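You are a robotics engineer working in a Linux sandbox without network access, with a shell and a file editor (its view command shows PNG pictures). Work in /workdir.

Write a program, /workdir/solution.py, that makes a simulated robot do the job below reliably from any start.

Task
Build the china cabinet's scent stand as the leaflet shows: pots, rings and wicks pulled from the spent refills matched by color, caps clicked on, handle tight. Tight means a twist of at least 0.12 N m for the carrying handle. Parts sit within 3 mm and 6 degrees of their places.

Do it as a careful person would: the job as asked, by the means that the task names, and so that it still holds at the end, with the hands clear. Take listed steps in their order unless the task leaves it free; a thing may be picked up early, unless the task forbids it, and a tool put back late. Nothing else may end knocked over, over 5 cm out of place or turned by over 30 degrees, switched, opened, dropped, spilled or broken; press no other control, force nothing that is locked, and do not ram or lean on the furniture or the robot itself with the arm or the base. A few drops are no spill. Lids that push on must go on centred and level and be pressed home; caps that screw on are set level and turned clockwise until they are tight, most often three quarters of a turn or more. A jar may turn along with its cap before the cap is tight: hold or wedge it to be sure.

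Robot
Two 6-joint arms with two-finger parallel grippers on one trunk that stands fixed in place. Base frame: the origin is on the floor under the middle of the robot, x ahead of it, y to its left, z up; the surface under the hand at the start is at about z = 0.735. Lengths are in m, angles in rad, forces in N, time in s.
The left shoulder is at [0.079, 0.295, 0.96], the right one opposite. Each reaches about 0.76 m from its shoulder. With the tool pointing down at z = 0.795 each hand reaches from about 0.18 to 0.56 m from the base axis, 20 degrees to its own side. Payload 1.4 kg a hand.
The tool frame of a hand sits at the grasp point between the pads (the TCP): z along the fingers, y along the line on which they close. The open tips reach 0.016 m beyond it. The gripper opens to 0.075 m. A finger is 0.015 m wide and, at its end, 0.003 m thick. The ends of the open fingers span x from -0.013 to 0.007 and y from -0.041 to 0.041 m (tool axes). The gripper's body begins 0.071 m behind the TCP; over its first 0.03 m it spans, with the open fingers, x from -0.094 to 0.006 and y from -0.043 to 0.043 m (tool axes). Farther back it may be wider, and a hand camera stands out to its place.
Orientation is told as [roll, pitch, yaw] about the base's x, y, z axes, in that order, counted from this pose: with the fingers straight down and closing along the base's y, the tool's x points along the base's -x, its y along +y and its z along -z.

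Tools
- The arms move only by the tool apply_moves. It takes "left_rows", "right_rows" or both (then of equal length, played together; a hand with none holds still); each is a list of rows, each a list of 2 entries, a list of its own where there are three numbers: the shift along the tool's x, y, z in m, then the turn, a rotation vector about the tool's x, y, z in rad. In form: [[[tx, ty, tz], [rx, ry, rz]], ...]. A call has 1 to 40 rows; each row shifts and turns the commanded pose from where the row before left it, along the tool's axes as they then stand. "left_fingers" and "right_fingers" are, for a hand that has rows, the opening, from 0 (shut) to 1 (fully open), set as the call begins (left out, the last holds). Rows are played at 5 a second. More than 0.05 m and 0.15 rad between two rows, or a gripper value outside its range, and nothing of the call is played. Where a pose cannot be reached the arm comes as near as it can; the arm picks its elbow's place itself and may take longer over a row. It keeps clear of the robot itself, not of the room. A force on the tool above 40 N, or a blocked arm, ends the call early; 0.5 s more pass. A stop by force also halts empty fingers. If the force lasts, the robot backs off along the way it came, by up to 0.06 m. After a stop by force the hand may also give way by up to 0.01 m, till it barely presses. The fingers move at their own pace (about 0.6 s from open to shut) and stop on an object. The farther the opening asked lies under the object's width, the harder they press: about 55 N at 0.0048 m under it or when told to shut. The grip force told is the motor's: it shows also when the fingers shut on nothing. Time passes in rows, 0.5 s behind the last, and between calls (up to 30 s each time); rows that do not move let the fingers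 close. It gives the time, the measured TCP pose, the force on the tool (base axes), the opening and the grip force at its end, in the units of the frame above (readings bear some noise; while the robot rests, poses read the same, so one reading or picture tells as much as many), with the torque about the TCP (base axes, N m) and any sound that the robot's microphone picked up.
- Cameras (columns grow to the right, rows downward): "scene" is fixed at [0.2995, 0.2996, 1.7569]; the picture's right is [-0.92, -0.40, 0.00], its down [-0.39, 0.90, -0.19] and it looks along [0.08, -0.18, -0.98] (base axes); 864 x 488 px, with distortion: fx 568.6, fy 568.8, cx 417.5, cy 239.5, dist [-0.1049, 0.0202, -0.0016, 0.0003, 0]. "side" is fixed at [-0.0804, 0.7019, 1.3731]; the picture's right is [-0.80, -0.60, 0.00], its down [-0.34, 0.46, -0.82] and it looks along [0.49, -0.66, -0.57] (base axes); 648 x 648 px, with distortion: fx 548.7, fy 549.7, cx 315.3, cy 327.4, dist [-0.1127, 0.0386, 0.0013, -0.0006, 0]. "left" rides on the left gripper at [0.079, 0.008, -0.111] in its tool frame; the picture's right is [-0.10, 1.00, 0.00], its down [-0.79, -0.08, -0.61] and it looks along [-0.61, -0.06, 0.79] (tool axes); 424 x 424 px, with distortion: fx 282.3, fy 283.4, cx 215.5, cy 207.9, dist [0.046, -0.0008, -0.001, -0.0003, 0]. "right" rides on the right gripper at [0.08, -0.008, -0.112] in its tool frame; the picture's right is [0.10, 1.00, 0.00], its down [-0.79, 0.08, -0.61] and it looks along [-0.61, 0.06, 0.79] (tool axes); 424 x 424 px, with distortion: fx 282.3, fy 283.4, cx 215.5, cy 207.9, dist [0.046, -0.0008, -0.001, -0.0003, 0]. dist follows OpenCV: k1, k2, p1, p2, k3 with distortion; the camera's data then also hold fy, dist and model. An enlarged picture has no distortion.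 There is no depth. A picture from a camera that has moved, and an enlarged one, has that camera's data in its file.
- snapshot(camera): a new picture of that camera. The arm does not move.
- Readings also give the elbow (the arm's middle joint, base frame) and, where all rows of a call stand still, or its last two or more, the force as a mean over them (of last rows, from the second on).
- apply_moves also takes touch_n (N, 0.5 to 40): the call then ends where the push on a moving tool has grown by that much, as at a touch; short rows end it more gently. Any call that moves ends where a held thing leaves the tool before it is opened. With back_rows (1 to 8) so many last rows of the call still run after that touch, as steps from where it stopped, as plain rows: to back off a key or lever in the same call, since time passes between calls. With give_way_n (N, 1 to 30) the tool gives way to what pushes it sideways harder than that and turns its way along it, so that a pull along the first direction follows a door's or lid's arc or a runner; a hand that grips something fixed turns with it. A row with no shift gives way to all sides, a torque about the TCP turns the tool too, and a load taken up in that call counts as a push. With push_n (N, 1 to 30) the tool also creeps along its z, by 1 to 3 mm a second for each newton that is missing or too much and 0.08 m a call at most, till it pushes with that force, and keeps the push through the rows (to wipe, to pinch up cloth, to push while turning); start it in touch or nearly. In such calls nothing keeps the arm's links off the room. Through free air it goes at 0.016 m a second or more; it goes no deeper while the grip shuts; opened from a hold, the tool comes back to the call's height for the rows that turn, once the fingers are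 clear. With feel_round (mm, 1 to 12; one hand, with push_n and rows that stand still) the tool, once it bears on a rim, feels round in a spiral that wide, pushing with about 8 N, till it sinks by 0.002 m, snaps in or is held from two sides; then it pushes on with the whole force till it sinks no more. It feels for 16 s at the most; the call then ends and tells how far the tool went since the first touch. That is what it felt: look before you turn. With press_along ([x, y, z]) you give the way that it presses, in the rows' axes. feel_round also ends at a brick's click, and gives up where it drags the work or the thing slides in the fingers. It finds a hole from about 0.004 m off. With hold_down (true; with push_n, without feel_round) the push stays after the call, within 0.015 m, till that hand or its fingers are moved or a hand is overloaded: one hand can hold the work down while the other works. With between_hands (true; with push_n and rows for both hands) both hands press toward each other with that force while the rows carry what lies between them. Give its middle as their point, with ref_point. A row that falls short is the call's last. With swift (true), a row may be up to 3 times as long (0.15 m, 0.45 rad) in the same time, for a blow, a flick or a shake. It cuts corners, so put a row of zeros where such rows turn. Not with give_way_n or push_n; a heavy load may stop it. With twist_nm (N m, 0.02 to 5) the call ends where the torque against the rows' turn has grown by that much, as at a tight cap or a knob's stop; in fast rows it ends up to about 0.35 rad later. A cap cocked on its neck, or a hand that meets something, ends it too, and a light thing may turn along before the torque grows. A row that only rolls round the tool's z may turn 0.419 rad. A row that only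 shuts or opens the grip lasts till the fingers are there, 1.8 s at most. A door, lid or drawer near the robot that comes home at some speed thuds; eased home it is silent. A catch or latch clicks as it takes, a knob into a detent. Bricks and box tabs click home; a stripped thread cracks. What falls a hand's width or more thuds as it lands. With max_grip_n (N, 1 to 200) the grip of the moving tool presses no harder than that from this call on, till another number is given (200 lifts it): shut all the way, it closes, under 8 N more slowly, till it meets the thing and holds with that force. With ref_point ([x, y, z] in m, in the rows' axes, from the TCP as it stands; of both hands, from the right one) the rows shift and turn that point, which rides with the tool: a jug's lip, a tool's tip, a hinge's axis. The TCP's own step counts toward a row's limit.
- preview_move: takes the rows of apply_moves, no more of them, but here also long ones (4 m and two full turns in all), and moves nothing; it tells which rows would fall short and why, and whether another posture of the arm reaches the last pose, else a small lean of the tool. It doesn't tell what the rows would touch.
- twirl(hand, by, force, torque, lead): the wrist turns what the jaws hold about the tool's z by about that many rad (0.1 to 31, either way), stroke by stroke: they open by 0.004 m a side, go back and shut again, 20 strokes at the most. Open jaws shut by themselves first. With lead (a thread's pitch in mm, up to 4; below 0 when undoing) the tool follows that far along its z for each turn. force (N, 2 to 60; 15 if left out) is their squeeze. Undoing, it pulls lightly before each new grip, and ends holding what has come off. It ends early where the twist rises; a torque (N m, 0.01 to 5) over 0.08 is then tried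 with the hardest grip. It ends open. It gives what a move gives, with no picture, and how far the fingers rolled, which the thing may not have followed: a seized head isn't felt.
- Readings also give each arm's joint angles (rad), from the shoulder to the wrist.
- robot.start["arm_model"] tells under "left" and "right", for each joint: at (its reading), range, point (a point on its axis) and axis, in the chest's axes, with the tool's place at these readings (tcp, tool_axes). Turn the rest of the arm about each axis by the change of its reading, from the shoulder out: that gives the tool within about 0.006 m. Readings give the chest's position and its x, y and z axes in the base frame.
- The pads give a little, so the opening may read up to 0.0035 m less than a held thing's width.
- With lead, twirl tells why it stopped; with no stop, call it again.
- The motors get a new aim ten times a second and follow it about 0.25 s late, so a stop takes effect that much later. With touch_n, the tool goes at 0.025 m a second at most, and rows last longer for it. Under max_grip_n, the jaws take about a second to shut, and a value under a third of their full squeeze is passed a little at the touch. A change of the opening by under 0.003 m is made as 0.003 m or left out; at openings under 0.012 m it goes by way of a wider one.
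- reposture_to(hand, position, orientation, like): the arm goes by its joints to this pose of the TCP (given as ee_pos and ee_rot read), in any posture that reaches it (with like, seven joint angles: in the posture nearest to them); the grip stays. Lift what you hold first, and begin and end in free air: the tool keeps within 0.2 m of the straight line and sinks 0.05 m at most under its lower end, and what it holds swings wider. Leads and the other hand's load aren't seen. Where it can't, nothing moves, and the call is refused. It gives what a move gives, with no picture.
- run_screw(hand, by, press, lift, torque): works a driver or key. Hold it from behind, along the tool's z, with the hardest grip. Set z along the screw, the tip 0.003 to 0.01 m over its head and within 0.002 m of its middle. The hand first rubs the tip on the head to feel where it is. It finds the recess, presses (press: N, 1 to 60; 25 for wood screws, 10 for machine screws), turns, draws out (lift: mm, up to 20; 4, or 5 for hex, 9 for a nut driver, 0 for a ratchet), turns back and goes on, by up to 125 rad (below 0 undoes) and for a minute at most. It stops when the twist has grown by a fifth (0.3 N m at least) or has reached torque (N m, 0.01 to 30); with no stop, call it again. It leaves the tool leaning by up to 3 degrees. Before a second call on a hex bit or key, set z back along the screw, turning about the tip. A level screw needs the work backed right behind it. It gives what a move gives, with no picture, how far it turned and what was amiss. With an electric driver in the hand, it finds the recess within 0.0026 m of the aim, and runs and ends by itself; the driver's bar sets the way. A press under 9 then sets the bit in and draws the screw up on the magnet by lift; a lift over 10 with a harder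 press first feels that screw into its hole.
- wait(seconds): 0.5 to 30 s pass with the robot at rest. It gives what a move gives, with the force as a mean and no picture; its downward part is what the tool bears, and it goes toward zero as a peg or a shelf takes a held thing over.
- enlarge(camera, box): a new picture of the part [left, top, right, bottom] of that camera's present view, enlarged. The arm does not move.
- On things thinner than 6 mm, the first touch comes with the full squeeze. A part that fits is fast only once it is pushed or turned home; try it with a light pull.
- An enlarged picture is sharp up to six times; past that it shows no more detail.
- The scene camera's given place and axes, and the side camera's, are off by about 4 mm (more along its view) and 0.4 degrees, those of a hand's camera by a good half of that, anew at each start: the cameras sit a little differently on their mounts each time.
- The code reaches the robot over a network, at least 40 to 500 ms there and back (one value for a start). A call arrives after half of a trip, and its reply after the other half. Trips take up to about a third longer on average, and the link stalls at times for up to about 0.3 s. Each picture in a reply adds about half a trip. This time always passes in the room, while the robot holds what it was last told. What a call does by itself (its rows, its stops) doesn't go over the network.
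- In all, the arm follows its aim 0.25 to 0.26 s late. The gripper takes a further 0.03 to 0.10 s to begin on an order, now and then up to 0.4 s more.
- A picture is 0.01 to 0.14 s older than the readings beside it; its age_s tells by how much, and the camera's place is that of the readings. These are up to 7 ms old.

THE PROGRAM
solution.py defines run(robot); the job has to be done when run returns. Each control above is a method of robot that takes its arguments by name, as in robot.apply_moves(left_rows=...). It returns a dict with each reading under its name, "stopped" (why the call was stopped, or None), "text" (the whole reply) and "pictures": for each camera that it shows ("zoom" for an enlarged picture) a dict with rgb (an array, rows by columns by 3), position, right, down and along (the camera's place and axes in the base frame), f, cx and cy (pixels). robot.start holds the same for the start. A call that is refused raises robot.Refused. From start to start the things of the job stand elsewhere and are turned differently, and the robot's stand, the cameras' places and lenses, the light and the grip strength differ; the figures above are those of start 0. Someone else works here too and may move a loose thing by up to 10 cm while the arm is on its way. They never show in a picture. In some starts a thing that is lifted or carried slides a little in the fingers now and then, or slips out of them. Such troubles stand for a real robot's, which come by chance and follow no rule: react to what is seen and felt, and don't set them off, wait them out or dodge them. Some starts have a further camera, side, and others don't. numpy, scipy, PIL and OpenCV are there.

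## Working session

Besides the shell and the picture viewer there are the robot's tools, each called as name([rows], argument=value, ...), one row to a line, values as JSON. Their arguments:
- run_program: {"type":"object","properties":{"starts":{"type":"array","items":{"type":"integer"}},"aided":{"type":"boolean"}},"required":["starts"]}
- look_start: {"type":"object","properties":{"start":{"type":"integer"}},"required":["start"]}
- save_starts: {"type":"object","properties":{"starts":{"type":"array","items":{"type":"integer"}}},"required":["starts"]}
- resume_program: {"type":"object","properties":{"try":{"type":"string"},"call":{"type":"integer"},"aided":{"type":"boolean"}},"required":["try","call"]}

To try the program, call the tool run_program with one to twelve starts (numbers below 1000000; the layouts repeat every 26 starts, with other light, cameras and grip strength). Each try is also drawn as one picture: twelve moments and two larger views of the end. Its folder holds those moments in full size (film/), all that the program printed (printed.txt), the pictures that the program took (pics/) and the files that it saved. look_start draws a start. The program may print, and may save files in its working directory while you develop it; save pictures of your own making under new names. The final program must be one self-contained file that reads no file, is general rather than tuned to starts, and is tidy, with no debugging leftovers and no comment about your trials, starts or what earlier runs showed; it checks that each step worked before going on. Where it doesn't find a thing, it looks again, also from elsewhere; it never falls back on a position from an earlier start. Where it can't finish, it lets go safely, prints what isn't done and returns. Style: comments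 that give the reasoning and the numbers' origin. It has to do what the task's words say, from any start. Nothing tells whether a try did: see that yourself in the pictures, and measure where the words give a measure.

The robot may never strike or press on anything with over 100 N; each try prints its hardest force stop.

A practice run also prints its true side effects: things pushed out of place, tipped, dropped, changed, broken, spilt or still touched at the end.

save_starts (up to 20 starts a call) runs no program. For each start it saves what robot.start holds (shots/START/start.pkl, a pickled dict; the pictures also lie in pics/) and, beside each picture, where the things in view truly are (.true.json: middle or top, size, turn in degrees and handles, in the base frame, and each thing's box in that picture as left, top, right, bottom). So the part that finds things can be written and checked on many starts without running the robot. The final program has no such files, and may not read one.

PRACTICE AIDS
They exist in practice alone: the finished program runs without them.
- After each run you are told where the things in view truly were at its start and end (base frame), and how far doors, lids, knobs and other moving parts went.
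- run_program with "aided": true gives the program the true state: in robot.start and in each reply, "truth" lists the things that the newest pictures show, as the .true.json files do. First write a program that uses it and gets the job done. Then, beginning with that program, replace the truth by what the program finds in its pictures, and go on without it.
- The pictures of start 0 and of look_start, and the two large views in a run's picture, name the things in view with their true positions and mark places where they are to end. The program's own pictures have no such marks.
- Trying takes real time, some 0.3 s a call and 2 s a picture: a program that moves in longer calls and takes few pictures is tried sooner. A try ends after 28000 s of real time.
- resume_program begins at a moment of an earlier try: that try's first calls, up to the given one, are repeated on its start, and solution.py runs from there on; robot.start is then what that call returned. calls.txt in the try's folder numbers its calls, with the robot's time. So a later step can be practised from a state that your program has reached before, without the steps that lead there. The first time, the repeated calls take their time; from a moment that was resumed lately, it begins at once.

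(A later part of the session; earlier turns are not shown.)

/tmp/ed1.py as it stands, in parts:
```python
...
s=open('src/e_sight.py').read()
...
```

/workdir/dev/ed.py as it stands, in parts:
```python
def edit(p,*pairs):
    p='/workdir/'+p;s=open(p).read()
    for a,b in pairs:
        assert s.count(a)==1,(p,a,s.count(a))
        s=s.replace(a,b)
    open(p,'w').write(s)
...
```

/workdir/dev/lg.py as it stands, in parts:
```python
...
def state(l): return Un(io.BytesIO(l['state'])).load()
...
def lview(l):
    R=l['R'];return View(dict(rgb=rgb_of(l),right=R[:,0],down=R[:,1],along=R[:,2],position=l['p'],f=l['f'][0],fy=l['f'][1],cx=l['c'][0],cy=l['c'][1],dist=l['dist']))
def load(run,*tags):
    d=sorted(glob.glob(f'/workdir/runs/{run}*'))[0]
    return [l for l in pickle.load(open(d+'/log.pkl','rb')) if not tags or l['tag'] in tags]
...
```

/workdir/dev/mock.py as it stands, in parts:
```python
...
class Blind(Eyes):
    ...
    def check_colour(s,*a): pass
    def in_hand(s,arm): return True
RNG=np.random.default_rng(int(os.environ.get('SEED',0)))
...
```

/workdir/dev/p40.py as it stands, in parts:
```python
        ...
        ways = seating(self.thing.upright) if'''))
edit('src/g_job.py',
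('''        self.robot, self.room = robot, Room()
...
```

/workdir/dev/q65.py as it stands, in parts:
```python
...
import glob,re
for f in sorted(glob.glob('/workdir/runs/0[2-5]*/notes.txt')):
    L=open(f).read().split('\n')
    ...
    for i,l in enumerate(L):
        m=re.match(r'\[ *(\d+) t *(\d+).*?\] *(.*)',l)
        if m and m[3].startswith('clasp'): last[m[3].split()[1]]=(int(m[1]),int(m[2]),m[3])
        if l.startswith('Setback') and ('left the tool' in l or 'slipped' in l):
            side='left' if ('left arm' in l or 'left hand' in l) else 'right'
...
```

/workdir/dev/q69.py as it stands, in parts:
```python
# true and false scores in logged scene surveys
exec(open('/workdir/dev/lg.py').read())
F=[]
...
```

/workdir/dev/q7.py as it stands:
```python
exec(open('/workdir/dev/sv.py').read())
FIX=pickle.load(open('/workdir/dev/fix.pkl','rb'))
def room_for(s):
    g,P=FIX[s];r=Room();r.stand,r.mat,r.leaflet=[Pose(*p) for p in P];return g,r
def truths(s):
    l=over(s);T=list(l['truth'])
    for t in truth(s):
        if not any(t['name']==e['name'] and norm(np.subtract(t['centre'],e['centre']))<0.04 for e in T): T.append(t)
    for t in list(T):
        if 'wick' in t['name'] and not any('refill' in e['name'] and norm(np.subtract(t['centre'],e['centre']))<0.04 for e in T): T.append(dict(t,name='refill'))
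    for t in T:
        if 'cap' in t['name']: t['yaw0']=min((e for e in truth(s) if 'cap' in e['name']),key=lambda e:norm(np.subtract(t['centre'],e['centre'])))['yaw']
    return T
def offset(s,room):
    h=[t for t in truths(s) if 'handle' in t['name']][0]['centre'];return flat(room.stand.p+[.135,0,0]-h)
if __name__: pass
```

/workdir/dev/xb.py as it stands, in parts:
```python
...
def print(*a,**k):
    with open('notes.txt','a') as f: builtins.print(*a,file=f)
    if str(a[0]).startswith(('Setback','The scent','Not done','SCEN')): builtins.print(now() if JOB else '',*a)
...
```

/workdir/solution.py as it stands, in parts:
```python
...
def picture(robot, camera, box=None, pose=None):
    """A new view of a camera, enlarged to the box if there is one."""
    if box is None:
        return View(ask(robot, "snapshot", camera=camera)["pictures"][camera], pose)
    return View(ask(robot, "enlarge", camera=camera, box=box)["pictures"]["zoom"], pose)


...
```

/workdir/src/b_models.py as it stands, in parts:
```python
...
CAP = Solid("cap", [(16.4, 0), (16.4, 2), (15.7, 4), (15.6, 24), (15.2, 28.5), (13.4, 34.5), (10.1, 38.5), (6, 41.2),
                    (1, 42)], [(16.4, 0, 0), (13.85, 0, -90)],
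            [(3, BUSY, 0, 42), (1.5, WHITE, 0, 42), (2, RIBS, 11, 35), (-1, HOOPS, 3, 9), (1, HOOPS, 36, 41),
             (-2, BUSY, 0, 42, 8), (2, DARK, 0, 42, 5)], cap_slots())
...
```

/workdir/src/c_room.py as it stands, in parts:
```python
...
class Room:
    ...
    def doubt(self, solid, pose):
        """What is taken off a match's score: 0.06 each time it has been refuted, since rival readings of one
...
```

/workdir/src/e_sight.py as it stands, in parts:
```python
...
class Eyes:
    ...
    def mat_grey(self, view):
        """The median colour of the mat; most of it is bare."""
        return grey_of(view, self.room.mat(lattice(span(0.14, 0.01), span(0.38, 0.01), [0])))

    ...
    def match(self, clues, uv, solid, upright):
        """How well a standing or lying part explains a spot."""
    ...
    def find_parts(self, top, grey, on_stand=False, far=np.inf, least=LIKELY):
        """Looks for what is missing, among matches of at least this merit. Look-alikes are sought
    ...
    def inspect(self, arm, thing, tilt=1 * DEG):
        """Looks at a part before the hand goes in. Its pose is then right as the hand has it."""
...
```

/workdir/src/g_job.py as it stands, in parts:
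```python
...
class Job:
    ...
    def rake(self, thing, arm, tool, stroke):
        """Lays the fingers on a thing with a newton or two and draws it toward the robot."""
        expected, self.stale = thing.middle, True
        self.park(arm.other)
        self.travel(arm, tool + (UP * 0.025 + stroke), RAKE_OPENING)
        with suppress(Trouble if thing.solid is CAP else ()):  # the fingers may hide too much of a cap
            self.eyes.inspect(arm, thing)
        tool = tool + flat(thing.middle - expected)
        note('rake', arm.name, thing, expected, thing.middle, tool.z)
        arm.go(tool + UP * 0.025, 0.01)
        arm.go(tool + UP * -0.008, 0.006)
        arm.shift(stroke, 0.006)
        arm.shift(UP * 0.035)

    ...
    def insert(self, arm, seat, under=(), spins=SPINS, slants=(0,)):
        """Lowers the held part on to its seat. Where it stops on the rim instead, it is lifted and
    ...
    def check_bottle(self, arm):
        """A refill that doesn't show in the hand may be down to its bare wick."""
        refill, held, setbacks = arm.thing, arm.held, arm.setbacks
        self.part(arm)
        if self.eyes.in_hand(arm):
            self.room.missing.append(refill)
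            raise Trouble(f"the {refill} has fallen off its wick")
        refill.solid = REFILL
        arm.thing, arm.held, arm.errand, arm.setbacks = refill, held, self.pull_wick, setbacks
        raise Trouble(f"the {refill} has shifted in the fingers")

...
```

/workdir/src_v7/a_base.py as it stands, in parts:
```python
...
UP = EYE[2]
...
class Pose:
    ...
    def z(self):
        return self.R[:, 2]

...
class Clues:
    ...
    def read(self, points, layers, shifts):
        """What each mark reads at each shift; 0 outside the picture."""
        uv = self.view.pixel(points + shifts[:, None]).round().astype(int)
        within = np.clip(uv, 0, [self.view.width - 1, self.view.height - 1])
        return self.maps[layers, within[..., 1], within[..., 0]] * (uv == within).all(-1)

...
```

```bash
cd /workdir; python3 - <<'E'
import sys;sys.path.insert(0,'dev')
from ed import edit
edit('src/g_job.py',
('''        with suppress(Trouble if thing.solid is CAP else ()):  # the fingers may hide too much of a cap
            self.eyes.inspect(arm, thing)
''','''        try:
            self.eyes.inspect(arm, thing)
        except Trouble:
            if thing.solid is not CAP:  # of a cap the fingers may hide too much
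                raise
'''))
E
cat > dev/q71.py <<'E'
# surveys right after a loss: is the fallen thing still found, and with what score
exec(open('/workdir/dev/lg.py').read())
import re
F=[]
def note(tag,*a):
    if tag=='found': F.append(a)
ev=[]
for f in sorted(glob.glob('/workdir/runs/0[2-5]*/notes.txt')):
    L=open(f).read().split('\n');n=0
    for i,l in enumerate(L):
        m=re.match(r'\[ *(\d+) t',l)
        if m: n=int(m[1])
        if l.startswith('Setback') and ('left the tool' in l or 'slipped' in l or 'fallen off' in l): ev.append((f.split('/')[3],n))
print(len(ev))
for run,n in ev[::-1][int(sys.argv[1])::2]:
    try:
        l=next(l for l in load(run,'top') if l['n']>n and l['p'][2]>1.2);eyes,=state(l);room=eyes.room;v=lview(l)
        lost=[t for t in room.missing if t.away and t.solid is not CAP]
        if not lost: continue
        rest=[t for t in room.missing if t not in lost]
        room.loose+=[t for t in rest if t.pose and t.solid is not CAP];room.missing=lost+[t for t in rest if t.solid is CAP];F.clear();room.refuted=[]
        eyes.find_parts(v,eyes.mat_grey(v))
        print(run,n,[str(t) for t in lost],'missing',[str(t) for t in room.missing],[(s.name,bool(p.z[2]>.9),round(float(sc),2),round(float(room.doubt(s,p)),2),p(UP*s.height/2).round(2).tolist()) for s,sc,p in F if s is not CAP],flush=True)
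    except Exception as e: print(run,n,'err',repr(e)[:80])
E
export OMP_NUM_THREADS=1; (timeout 570 python3 dev/q71.py 0 > tmp/q71_0.txt 2>&1 &) ; timeout 570 python3 dev/q71.py 1 > tmp/q71_1.txt 2>&1; sleep 5; cat tmp/q71_?.txt | cut -c1-250
```

```text
46
056_start11 180 ['yellow empty refill'] missing [] [('empty refill', False, 0.81, 0.0, [0.42, -0.15, 0.76])]
053_start283 352 ['red refill'] missing [] [('refill', True, 0.88, 0.0, [0.44, 0.42, 0.79])]
053_start273 783 ['handle'] missing [] [('handle', True, 0.78, 0.0, [0.44, 0.4, 0.81])]
042_start228 34 ['handle'] missing [] [('handle', False, 0.7, 0.0, [0.44, 0.19, 0.76]), ('handle', False, 0.58, 0.0, [0.65, -0.2, 0.76])]
040_start228 15 ['handle'] missing [] [('handle', True, 0.8, 0.0, [0.6, 0.06, 0.81])]
038_start233 73 ['purple pot'] missing [] [('pot', True, 0.82, 0.0, [0.36, 0.18, 0.77])]
038_start210 108 ['red pot'] missing [] [('pot', False, 0.73, 0.12, [0.39, -0.09, 0.79])]
035_start64 68 ['purple refill'] missing [] [('refill', False, 0.71, 0.0, [0.33, -0.16, 0.76])]
035_start61 76 ['purple refill'] missing [] [('refill', False, 0.76, 0.0, [0.51, -0.06, 0.76]), ('refill', False, 0.73, 0.12, [0.6, 0.54, 0.76])]
035_start56 101 ['green empty refill'] missing [] [('empty refill', False, 0.8, 0.0, [0.42, 0.15, 0.76])]
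035_start53 149 ['yellow empty refill'] missing [] [('empty refill', False, 0.81, 0.0, [0.42, -0.05, 0.76])]
034_start75 106 ['handle'] missing [] [('handle', False, 0.78, 0.0, [0.39, 0.01, 0.76])]
034_start75 43 ['handle'] missing [] [('handle', False, 0.69, 0.0, [0.56, 0.08, 0.76])]
034_start73 69 ['purple refill'] missing [] [('refill', True, 0.82, 0.0, [0.38, -0.14, 0.79])]
034_start69 373 ['purple empty refill'] missing [] [('empty refill', False, 0.8, 0.0, [0.42, -0.1, 0.76]), ('empty refill', False, 0.65, 0.0, [0.44, -0.1, 0.76])]
46
054_start292 263 ['purple empty refill'] missing ['cap'] [('empty refill', True, 0.85, 0.0, [0.43, -0.12, 0.77])]
054_start284 134 ['green pot'] missing [] [('pot', True, 0.86, 0.0, [0.5, 0.26, 0.77])]
053_start275 127 ['red pot'] missing [] [('pot', False, 0.79, 0.0, [0.43, -0.1, 0.76])]
043_start228 33 ['handle'] missing [] [('handle', False, 0.78, 0.0, [0.39, 0.07, 0.76])]
041_start228 15 ['handle'] missing [] [('handle', True, 0.76, 0.0, [0.54, 0.14, 0.81])]
038_start233 788 ['handle'] missing [] [('handle', True, 0.82, 0.0, [0.47, 0.19, 0.81])]
038_start210 840 ['handle'] missing [] [('handle', True, 0.76, 0.0, [0.57, -0.05, 0.81])]
035_start66 100 ['green empty refill'] missing [] [('empty refill', False, 0.64, 0.0, [0.45, -0.08, 0.76])]
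035_start62 73 ['red refill'] missing [] [('refill', False, 0.86, 0.0, [0.51, 0.33, 0.76])]
035_start59 72 ['red refill'] missing [] [('refill', False, 0.79, 0.0, [0.5, 0.37, 0.76])]
035_start55 96 ['yellow empty refill'] missing [] [('empty refill', False, 0.75, 0.12, [0.43, 0.02, 0.79])]
035_start53 103 ['yellow empty refill'] missing [] [('empty refill', False, 0.83, 0.0, [0.42, -0.05, 0.76])]
034_start75 87 ['handle'] missing [] [('handle', False, 0.77, 0.0, [0.4, 0.01, 0.76])]
034_start71 104 ['green empty refill'] missing [] [('empty refill', False, 0.78, 0.0, [0.53, -0.06, 0.76])]
034_start63 114 ['green empty refill'] missing [] [('empty refill', True, 0.85, 0.0, [0.45, -0.13, 0.77])]
034_start58 45 ['handle'] missing [] [('handle', False, 0.75, 0.0, [0.58, 0.09, 0.75])]
031_start111 133 ['red pot'] missing [] [('pot', False, 0.79, 0.0, [0.45, -0.01, 0.76])]
028_start105 109 ['red pot'] missing [] [('pot', True, 0.85, 0.0, [0.47, -0.07, 0.77])]
```

```bash
cd /workdir; export OMP_NUM_THREADS=1; (timeout 570 python3 dev/q12.py 0 1 2 3 4 5 6 7 8 9 10 11 12 > tmp/q12_0.txt 2>&1 &) ; timeout 570 python3 dev/q12.py 13 14 15 16 17 18 19 20 21 22 23 24 25 > tmp/q12_1.txt 2>&1; sleep 20; cat tmp/q12_?.txt | cut -c1-200; sed -i 's/def in_hand(s,arm): return True/def in_hand(s,arm,*a): return True/' dev/mock.py
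```

```text
0 15.4 missing [] [] 3.3 [('C', 0.85), ('C', 0.83), ('C', 0.81), ('H', 0.78), ('C', 0.75)]
1 14.3 missing [] [] 2.8 [('C', 0.83), ('H', 0.82), ('C', 0.82), ('C', 0.81), ('C', 0.8)]
2 26.3 missing [] [] 2.1 [('C', 0.82), ('H', 0.81), ('C', 0.78), ('C', 0.76), ('C', 0.75)]
3 13.6 missing [] [] 4.1 [('C', 0.82), ('C', 0.8), ('C', 0.8), ('C', 0.77), ('H', 0.74)]
4 12.1 missing [] [] 4.5 [('C', 0.8), ('C', 0.78), ('C', 0.78), ('C', 0.77), ('H', 0.73)]
5 14.9 missing [] [] 5.0 [('C', 0.79), ('C', 0.78), ('C', 0.78), ('C', 0.77), ('H', 0.73)]
6 8.9 missing [] [] 2.2 [('C', 0.81), ('C', 0.78), ('C', 0.78), ('C', 0.77), ('H', 0.69)]
7 8.3 missing [] [] 4.4 [('C', 0.82), ('H', 0.8), ('C', 0.8), ('C', 0.78), ('C', 0.77)]
8 7.8 missing [] [] 1.3 [('C', 0.83), ('C', 0.83), ('H', 0.8), ('C', 0.79), ('C', 0.78)]
9 9.4 missing [] [] 2.8 [('C', 0.8), ('C', 0.79), ('H', 0.79), ('C', 0.79), ('C', 0.75)]
10 5.4 missing [] [] 2.4 [('C', 0.84), ('H', 0.82), ('C', 0.78), ('C', 0.77), ('C', 0.75)]
11 7.4 missing [] [] 3.1 [('H', 0.83), ('C', 0.82), ('C', 0.82), ('C', 0.8), ('C', 0.8)]
12 6.6 missing [] [] 4.1 [('C', 0.76), ('C', 0.75), ('C', 0.74), ('C', 0.74), ('H', 0.62)]
13 14.6 missing [] [] 3.1 [('C', 0.82), ('C', 0.8), ('H', 0.78), ('C', 0.77), ('C', 0.75)]
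14 13.2 missing [] [] 2.0 [('C', 0.83), ('C', 0.8), ('C', 0.79), ('C', 0.77), ('H', 0.75)]
15 21.0 missing [] [] 3.7 [('C', 0.82), ('C', 0.79), ('C', 0.74), ('C', 0.72), ('H', 0.71)]
16 15.5 missing [] [] 3.3 [('C', 0.83), ('C', 0.81), ('C', 0.8), ('H', 0.79), ('C', 0.77)]
17 7.8 missing [] [] 2.0 [('C', 0.84), ('C', 0.82), ('C', 0.8), ('H', 0.78), ('C', 0.76)]
18 19.8 missing [] [] 4.2 [('C', 0.82), ('C', 0.81), ('C', 0.79), ('C', 0.79), ('H', 0.78), ('H', 0.59)]
19 9.6 missing [] [] 3.5 [('C', 0.83), ('H', 0.82), ('C', 0.81), ('C', 0.81), ('C', 0.72)]
20 8.0 missing [] [] 3.2 [('C', 0.83), ('C', 0.79), ('C', 0.78), ('C', 0.78), ('H', 0.72)]
21 8.7 missing [] [] 2.3 [('C', 0.81), ('C', 0.8), ('H', 0.79), ('C', 0.79), ('C', 0.78)]
22 6.8 missing [] [] 3.1 [('C', 0.81), ('C', 0.8), ('H', 0.79), ('C', 0.75), ('C', 0.74)]
23 6.3 missing [] [] 2.5 [('C', 0.79), ('C', 0.77), ('C', 0.77), ('C', 0.76), ('H', 0.76)]
24 7.2 missing [] [] 2.6 [('C', 0.78), ('C', 0.77), ('C', 0.77), ('C', 0.75), ('H', 0.71)]
25 7.6 missing [] [] 2.6 [('C', 0.82), ('C', 0.81), ('C', 0.8), ('H', 0.75), ('C', 0.75)]
```

```bash
cd /workdir; export OMP_NUM_THREADS=1; (timeout 500 python3 dev/mock.py all 0 3 12 > tmp/mock0.txt 2>&1 &); cat > src/header.txt <<'E'
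"""Builds the china cabinet's scent stand in the leaflet's order: pots, wicks, caps, handle.

Seeing: the scene camera surveys the table, and models of the parts are matched to its picture.
What it doesn't show is sought with the hands' cameras. Before every grasp and every insertion the
hand's own camera looks again, at the part and at the stand, because the motors' readings are some
millimetres and degrees off.

Planning: each part is planned backward from its seat, with a model of the arms and the room.
A part that lies on its side is first stood up, or laid where a hand can stand it up.

Checking: a pot or a wick is looked at where it was left, a cap has to be heard to snap on, and the
handle has to stop the wrist twice. After any setback the hands withdraw, what they still hold is
looked at, the table is surveyed anew, and the work goes on from what is seen.
"""
E
python3 dev/tidy.py; wc solution.py; sed -n 1,440p solution.py
```

```text
unused: {'run': 2422}
local unused stand_marks {'eye'}
local unused mat_edges {'eye'}
local unused leaflet_edges {'eye'}
local unused finger_edges {'eye'}
local unused find_parts {'score'}
2441 lines; over 120: 0 max 120
  2440  16767 128515 solution.py
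"""Builds the china cabinet's scent stand in the leaflet's order: pots, wicks, caps, handle.

Seeing: the scene camera surveys the table, and models of the parts are matched to its picture.
What it doesn't show is sought with the hands' cameras. Before every grasp and every insertion the
hand's own camera looks again, at the part and at the stand, because the motors' readings are some
millimetres and degrees off.

Planning: each part is planned backward from its seat, with a model of the arms and the room.
A part that lies on its side is first stood up, or laid where a hand can stand it up.

Checking: a pot or a wick is looked at where it was left, a cap has to be heard to snap on, and the
handle has to stop the wrist twice. After any setback the hands withdraw, what they still hold is
looked at, the table is surveyed anew, and the work goes on from what is seen.
"""
import copy
from collections import namedtuple
from contextlib import suppress
from functools import cache, partial
from itertools import product, takewhile

import cv2
import numpy as np
from scipy.optimize import linear_sum_assignment
from scipy.spatial import ConvexHull
from scipy.spatial.distance import cdist
from scipy.spatial.transform import Rotation


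# ------------------------------------------------------------------ geometry

EYE = np.eye(3)
UP = EYE[2]
ZERO = np.zeros(3)
MM = 0.001
DEG = np.pi / 180
FINGERS_DOWN = np.diag([-1.0, 1.0, -1.0])


def turn(vector):
    """The rotation matrix of a rotation vector."""
    return cv2.Rodrigues(np.asarray(vector, float))[0]


def turn_of(matrix):
    return Rotation.from_matrix(matrix).as_rotvec()


def norm(v):
    return np.linalg.norm(v, axis=-1)


def unit(v):
    v = np.asarray(v, float)
    return v / (norm(v)[..., None] + 1e-12)


def cross(a, b):
    a, b = np.asarray(a, float), np.asarray(b, float)
    return a.take((1, 2, 0), -1) * b.take((2, 0, 1), -1) - a.take((2, 0, 1), -1) * b.take((1, 2, 0), -1)


def flat(v):
    return np.array([v[0], v[1], 0.0])


def heading(angle):
    return np.array([np.cos(angle), np.sin(angle), 0.0])


def angle_between(a, b):
    return np.arctan2(norm(cross(a, b)), np.dot(a, b))


def swing(a, b):
    """The shortest rotation that takes direction a to direction b."""
    axis = cross(a, b)
    if norm(axis) < 1e-9:
        axis = cross(a, EYE[np.argmin(np.abs(a))])
    return turn(unit(axis) * angle_between(a, b))


class Pose:
    """A rigid placement: `a @ b` chains two, `pose(points)` maps points, `pose + v` shifts it."""

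    def __init__(self, p=ZERO, R=EYE):
        self.p, self.R = np.array(p, float), np.array(R, float)

    def __matmul__(self, other):
        return Pose(self.p + self.R @ other.p, self.R @ other.R)

    def __call__(self, points):
        return self.p + np.asarray(points, float) @ self.R.T

    def __add__(self, shift):
        return Pose(self.p + shift, self.R)

    @property
    def z(self):
        return self.R[:, 2]

    def back(self, distance):
        return Pose(self.p - distance * self.z, self.R)

    def spun(self, angle):
        return Pose(self.p, self.R @ turn(UP * angle))

    def inv(self):
        return Pose(-self.p @ self.R, self.R.T)

    def moved(self, twist, pivot):
        """Turned about the pivot by twist[3:], then shifted by twist[:3]."""
        Q = turn(twist[3:])
        return Pose(pivot + Q @ (self.p - pivot) + twist[:3], Q @ self.R)

    def since(self, other):
        """The twist about its own origin that takes `other` here."""
        return np.r_[self.p - other.p, turn_of(self.R @ other.R.T)]


def hand_down(yaw, lean=0.0):
    """Tool axes, fingers down; the camera is behind as seen along `yaw`, and a
    positive lean points the fingers forward (camera low, housing high)."""
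    return turn(UP * yaw) @ turn([0, -lean, 0]) @ FINGERS_DOWN


# ---------------------------------------------------------------- kinematics
# Link lengths are read off robot.start["arm_model"]. Joint order here: heading,
# shoulder, elbow, wrist pitch, wrist swing, roll; signs are the same for both arms.

SHOULDER_OUT, UPPER_ARM, FOREARM = 0.020, 0.264, float(np.hypot(0.245, 0.060))
FOREARM_BEND = float(np.arctan2(0.060, 0.245))
WRIST, HAND, HAND_OFFSET = 0.074, 0.1664, 0.0439
# The joints' ranges, less a reserve; the elbow stays bent, as a straight arm is singular.
LEAST_BEND = 0.14
Q_LOW = np.array([-2.4, -1.2, 0.42, -1.47, -1.45, -2.0])
Q_HIGH = np.array([2.4, 2.0, 2.85, 1.47, 1.45, 2.0])
JOINT_SWEEP = np.array([0.5, 0.55, 0.4, 0.26, 0.18, 0.14])  # m that the hand may move per rad


def forward(base, q):
    """Tool pose, and a point and the axis of each joint."""
    out, side = heading(q[0]), heading(q[0] + np.pi / 2)

    def along(angle):
        return out * np.sin(angle) + UP * np.cos(angle)

    pitch = q[1] + q[2] + q[3]
    shoulder = base + SHOULDER_OUT * out
    elbow = shoulder + UPPER_ARM * along(q[1])
    wrist = elbow + FOREARM * along(q[1] + q[2] - FOREARM_BEND)
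    hub = wrist + WRIST * along(pitch)
    x0 = along(pitch + np.pi / 2)
    z = np.cos(q[4]) * along(pitch) - np.sin(q[4]) * side
    x = np.cos(q[5]) * x0 + np.sin(q[5]) * cross(z, x0)
    tool = Pose(hub + HAND * z + HAND_OFFSET * x, np.stack([x, cross(z, x), z], 1))
    return tool, np.array([base, shoulder, elbow, wrist, hub, hub]), np.array([UP, side, side, side, x0, z])


def inverse(base, tool):
    """Joint angles for a tool pose, whatever their ranges; an all but straight arm if it is too far."""
    x, z = tool.R[:, 0], tool.z
    hub = tool.p - HAND * z - HAND_OFFSET * x - base
    head = np.arctan2(hub[1], hub[0])
    out, side = heading(head), heading(head + np.pi / 2)
    pitch = np.arctan2(z @ out, z[2]) % (2 * np.pi)
    r, h = hub @ out - SHOULDER_OUT - WRIST * np.sin(pitch), hub[2] - WRIST * np.cos(pitch)
    cosine = (r * r + h * h - UPPER_ARM ** 2 - FOREARM ** 2) / (2 * UPPER_ARM * FOREARM)
    cosine = min(max(cosine, -1), np.cos(LEAST_BEND))
    bend = np.arccos(cosine)
    shoulder = np.arctan2(r, h) - np.arctan2(FOREARM * np.sin(bend), UPPER_ARM + FOREARM * cosine)
    x0 = out * np.cos(pitch) - UP * np.sin(pitch)
    return np.array([head, shoulder, bend + FOREARM_BEND, pitch - shoulder - bend - FOREARM_BEND,
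                     -np.arcsin(np.clip(z @ side, -1, 1)), np.arctan2(x @ cross(z, x0), x @ x0)])


def jacobian(base, q):
    tool, points, axes = forward(base, q)
    return np.vstack([cross(axes, tool.p - points).T, axes.T])


def awkwardness(q):
    """A posture's cost: near the joints' ends, or with the wrist twisted."""
    slack = np.minimum(q - Q_LOW, Q_HIGH - q)
    return 10 * (np.maximum(0.35 - slack, 0) ** 2).sum() + 0.12 * q[4] ** 2 + 0.08 * q[5] ** 2


# ------------------------------------------------------------------ pictures


class View:
    """A picture with its camera."""

    def __init__(self, picture, pose=None):
        self.rgb = picture["rgb"]
        self.height, self.width = self.rgb.shape[:2]
        self.smooth = cv2.GaussianBlur(self.rgb.astype(np.float32), (0, 0), 0.7)
        u, _, vt = np.linalg.svd(np.stack([picture[k] for k in ("right", "down", "along")], 1))
        self.pose = pose or Pose(picture["position"], u @ vt)
        self.f = np.array([picture["f"], picture.get("fy", picture["f"])])
        self.centre = np.array([picture["cx"], picture["cy"]])
        self.dist = np.array(picture.get("dist", np.zeros(5)), float)

    def placed(self, pose):
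        other = copy.copy(self)
        other.pose = pose
        return other

    def depth(self, points):
        return (np.asarray(points) - self.pose.p) @ self.pose.z

    def pixel(self, points):
        local = (np.asarray(points) - self.pose.p) @ self.pose.R
        xy = local[..., :2] / np.maximum(local[..., 2:], 0.005)
        r2 = np.minimum((xy * xy).sum(-1, keepdims=True), 1.5)
        k1, k2, p1, p2 = self.dist[:4]
        skew = np.array([p2, p1])
        return self.centre + self.f * (xy * (1 + k1 * r2 + k2 * r2 * r2 + 2 * (xy @ skew)[..., None]) + r2 * skew)

    def inside(self, points, border=3):
        uv = self.pixel(points)
        limit = np.array([self.width, self.height]) - 1 - border
        return ((uv > border) & (uv < limit)).all(-1) & (self.depth(points) > 0.02)

    def ray(self, uv):
        K = np.array([[self.f[0], 0, self.centre[0]], [0, self.f[1], self.centre[1]], [0, 0, 1]])
        xy = cv2.undistortPoints(np.asarray(uv, float).reshape(1, 1, 2), K, self.dist)[0, 0]
        return unit(self.pose.R @ np.r_[xy, 1])

    def on_plane(self, uv, z):
        d = self.ray(uv)
        return self.pose.p + d * (z - self.pose.p[2]) / d[2]

    def sample(self, uv, image=None):
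        uv = uv.astype(np.float32)
        return cv2.remap(self.smooth if image is None else image, uv[..., 0], uv[..., 1],
                         cv2.INTER_LINEAR, borderMode=cv2.BORDER_REPLICATE)

    def outline(self, points):
        return cv2.convexHull(self.pixel(points).astype(np.float32))

    def box_round(self, points, least=72):
        """A square box for enlarge that holds the points, within the picture. 72 pixels are enlarged sixfold."""
        uv = self.pixel(np.reshape(points, (-1, 3)))
        size = int(np.clip(np.ptp(uv, axis=0).max() + 2, least, min(self.width, self.height)))
        corner = np.clip((uv.min(0) + uv.max(0) - size) / 2, 0, [self.width - size, self.height - size]).astype(int)
        return [int(v) for v in (*corner, *(corner + size))]


def within(outlines, uv):
    """Whether a pixel is in one of the outlines, or less than 4 pixels from it."""
    return any(cv2.pointPolygonTest(outline, (float(uv[0]), float(uv[1])), True) > -4 for outline in outlines)


# --------------------------------------------------------------- edge fitting
# A model's edges are rows of 12: point, tangent, a direction across the edge, and
# the change of colour expected in that direction (zeros: any change).

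BRIGHTER = np.ones(3) / 3
ANY = ZERO
# The four hues as the logarithm of red, green and blue over their mean, measured on the rings.
CHROMAS = {"red": (0.50, -0.21, -0.29), "yellow": (0.35, 0.20, -0.55), "green": (-0.16, 0.28, -0.12),
           "purple": (0.04, -0.24, 0.20)}
HUES = {name: unit(chroma) for name, chroma in CHROMAS.items()}


def edge_rows(points, tangents, across, change):
    return np.hstack([np.broadcast_to(a, np.shape(points)) for a in (points, tangents, across, change)])


def posed_edges(edges, pose):
    return np.hstack([pose(edges[:, :3]), edges[:, 3:6] @ pose.R.T, edges[:, 6:9] @ pose.R.T, edges[:, 9:]])


def spokes(n):
    a = np.linspace(0, 2 * np.pi, n, endpoint=False)
    return np.stack([np.cos(a), np.sin(a), 0 * a], 1)


def edge_normals(view, edges):
    points = edges[:, :3]
    uv = view.pixel(points)
    normal = unit(view.pixel(points + 1e-4 * edges[:, 3:6]) - uv)[:, ::-1] * [1, -1]
    outward = ((view.pixel(points + 1e-4 * edges[:, 6:9]) - uv) * normal).sum(1)
    return uv, normal * np.where(outward < 0, -1, 1)[:, None]


def seek_edges(view, edges, reach):
    """How far along its normal each edge lies in the picture, and whether it was found."""
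    uv, normal = edge_normals(view, edges)
    steps = np.arange(-reach - 1, reach + 1.01, 0.5)
    line = uv[:, None] + normal[:, None] * steps[None, :, None]
    along = (normal[:, ::-1] * [-1, 1])[:, None]
    profile = (view.sample(line - along) + view.sample(line) + view.sample(line + along)) / 3
    slope, steps, change = profile[:, 2:] - profile[:, :-2], steps[1:-1], edges[:, None, 9:]
    # Edges of any polarity are capped, so that a glint does not outbid a nearer, faint outline.
    strength = np.where(change.any(2), (slope * change).sum(2), norm(slope) / np.sqrt(3))
    peak = np.zeros(strength.shape, bool)
    peak[:, 1:-1] = (strength[:, 1:-1] >= strength[:, :-2]) & (strength[:, 1:-1] >= strength[:, 2:])
    merit = np.where(change.any(2), strength, np.sqrt(np.abs(strength))) * peak * np.exp(-0.5 * (steps / reach) ** 2)
    k, i = np.clip(merit.argmax(1), 1, len(steps) - 2), np.arange(len(uv))
    a, b, c = strength[i, k - 1], strength[i, k], strength[i, k + 1]
    offset = steps[k] + 0.25 * np.clip((a - c) / np.minimum(a - 2 * b + c, -1e-6), -2, 2)
    return uv, normal, offset, peak[i, k] & (b > 2.0)  # 2 grey levels a pixel is above the grain


class Fit:
    """Fits a rigid model to a view.

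    model(eye) gives the edges that face an eye (in the model's frame); shown(view, points)
    tells which points nothing else hides. `spread` is the prior's covariance for a twist
    about `pivot`; `reaches` are the search ranges in pixels. Without `ranging`, the model's
    apparent size is not taken to tell its distance. `share` tells how many of the model's
    edges lie within a pixel of an edge in the picture.
    """

    def __init__(self, view, model, pose, spread, reaches, pivot=None, shown=None, start=None, ranging=True):
        pivot = pose.p if pivot is None else pivot
        prior = np.linalg.inv(spread)
        twist = np.zeros(6) if start is None else np.array(start, float)
        for reach in reaches:
            J, miss, self.count = self.linearise(view, model, pose.moved(twist, pivot), pivot + twist[:3], reach, shown)
            if not ranging:
                ahead = unit(pivot - view.pose.p)
                J[:, :3] -= np.outer(J[:, :3] @ ahead, ahead)
            step = np.zeros(6)
            for scale in (reach, reach / 2, reach / 4, reach / 4):  # edges that disagree count less and less
                weight = 1 / (1 + ((miss - J @ step) / max(scale, 0.6)) ** 2) ** 2
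                information = (J.T * weight) @ J
                step = np.linalg.solve(information + prior, (J.T * weight) @ miss - prior @ twist)
            twist = np.r_[twist[:3] + step[:3], turn_of(turn(step[3:]) @ turn(twist[3:]))]
            self.hits = int((np.abs(miss - J @ step) < 0.9).sum())
        self.twist, self.pose = twist, pose.moved(twist, pivot)
        self.covariance = np.linalg.inv(information + prior)
        self.share = self.hits / max(self.count, 12)

    @staticmethod
    def linearise(view, model, pose, pivot, reach, shown):
        edges = posed_edges(model(pose.inv()(view.pose.p)), pose)
        edges = edges[view.inside(edges[:, :3])]
        if shown and len(edges):
            edges = edges[shown(view, edges[:, :3])]
        if not len(edges):
            return np.zeros((0, 6)), np.zeros(0), 0
        uv, normal, offset, found = seek_edges(view, edges, reach)
        points = edges[:, :3]
        G = np.stack([((view.pixel(points + 1e-5 * e) - uv) * normal).sum(1) * 1e5 for e in EYE], 1)
        return np.hstack([G, cross(points - pivot, G)])[found], offset[found], len(edges)


def spreads(shift, rotation, axes=EYE):
    """The covariance of a twist with these deviations along and about the axes."""
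    both = np.kron(np.eye(2), axes)
    return both * np.r_[np.broadcast_to(shift, 3), np.broadcast_to(rotation, 3)] ** 2 @ both.T


# ------------------------------------------------------------- coarse matching
# Before edges can be fitted, a model is slid over maps of clues. Each of its marks reads one map.

WAYS = 8  # the first maps hold edges, by their direction
WHITE, GLASS, BUSY, DARK, TINTED = range(WAYS, WAYS + 5)
TINT = {name: TINTED + 1 + i for i, name in enumerate(HUES)}


def ramp(x, low, high):
    return np.clip((x - low) / (high - low), 0, 1)


def blur(image, sigma):
    return cv2.GaussianBlur(image, (0, 0), sigma)


def lattice(*axes):
    return np.stack(np.meshgrid(*axes, indexing="ij"), -1).reshape(-1, len(axes))


def span(half, step):
    return np.arange(-round(half / step), round(half / step) + 1) * step


class Clues:
    """Maps of a view, each from 0 to 1. Colours count against `grey`, the mat's, which takes
    out the light and the camera's cast. Marks may be `slack` pixels off."""

    def __init__(self, view, grey, slack):
        log = np.log((view.smooth + 6) / (grey + 6)).astype(np.float32)
        gx, gy = (cv2.Sobel(log, -1, *order, scale=1 / 8) for order in ((1, 0), (0, 1)))
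        xx, xy, yy = (gx * gx).mean(2), (gx * gy).mean(2), (gy * gy).mean(2)
        disc = cv2.getStructuringElement(cv2.MORPH_ELLIPSE, (2 * slack + 1,) * 2)
        maps = []
        for angle in np.arange(WAYS, dtype=np.float32) * 2 * np.pi / WAYS:
            aligned = ((xx - yy) * np.cos(angle) + 2 * xy * np.sin(angle)) / (xx + yy + 1e-9)
            # The mat's own grain has slopes of about 0.015 a pixel.
            edge = ramp(aligned, 0.5, 0.9) * (xx + yy) / (xx + yy + 0.035 ** 2)
            maps.append(blur(cv2.dilate(edge, disc), 0.4 + slack / 2))
        light = log.mean(2)
        chroma = log - light[..., None]
        strength = norm(chroma) + 1e-6
        along = {name: chroma @ hue.astype(np.float32) for name, hue in HUES.items()}
        # A tint needs half its ring's strength, and its hue to within 13 degrees. The refills' glass is a dull olive.
        tints = [ramp(along[name] / norm(CHROMAS[name]), 0.25, 0.55) * ramp(along[name] / strength, 0.94, 0.975)
                 for name in HUES]
        olive = ramp(along["yellow"], 0.04, 0.1) * ramp(along["yellow"] / strength, 0.9, 0.95) * ramp(light, 0.25, 0.1)
        # Busy is where the picture changes in every direction, as it does not at a plain border.
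        xx, xy, yy = (blur(m, 2.5 * slack) for m in (xx, xy, yy))
        busy = np.sqrt(np.maximum((xx + yy) / 2 - np.hypot((xx - yy) / 2, xy), 0))
        tinted = np.max(tints, 0)
        ground = cv2.medianBlur(np.clip(128 + 100 * light, 0, 255).astype(np.uint8), 91) / np.float32(100) - 1.28
        maps += [ramp(light, 0.1, 0.35) * ramp(strength, 0.2, 0.12), np.maximum(olive, tinted),
                 ramp(busy, 0.015, 0.045), ramp(ground - light, 0.03, 0.18), tinted, *tints]
        self.view, self.maps, self.chroma = view, np.array(maps, np.float32), chroma

    def read(self, points, layers, shifts):
        """What each mark reads at each shift; 0 outside the picture."""
        uv = self.view.pixel(points + shifts[:, None]).round().astype(int)
        within = np.clip(uv, 0, [self.view.width - 1, self.view.height - 1])
        return self.maps[layers, within[..., 1], within[..., 0]] * (uv == within).all(-1)

    def rate(self, marks, pose, shifts, shown=None):
        """How well a model matches at each shift, from 0 to 1. marks(eye) gives groups of
        (weight, map, points) or (weight, None, edges); a weight below 0 asks for absence."""
        total, weights = np.zeros(len(shifts)), 1e-6
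        for weight, layers, rows in marks(pose.inv()(self.view.pose.p)):
            if layers is None:
                rows = posed_edges(rows, pose)
                normal = edge_normals(self.view, rows)[1]
                points, layers = rows[:, :3], (np.arctan2(normal[:, 1], normal[:, 0]) * WAYS / np.pi).round() % WAYS
            else:
                points = pose(rows)
            seen = self.view.inside(points + shifts.mean(0))
            if shown and len(points):
                seen &= shown(self.view, points)
            if seen.any():
                weight *= min(seen.sum() / 8, 1)  # a glimpse counts for less
                layers = np.broadcast_to(layers, seen.shape)[seen].astype(int)
                mean = self.read(points[seen], layers, shifts).mean(1)
                total += abs(weight) * np.log(0.2 + (mean if weight > 0 else 1 - mean))
                weights += abs(weight)
        # A geometric mean, so that one group that is quite missing tells against the match.
        return (np.exp(total / weights) - 0.2) * (weights > 1e-3)
```

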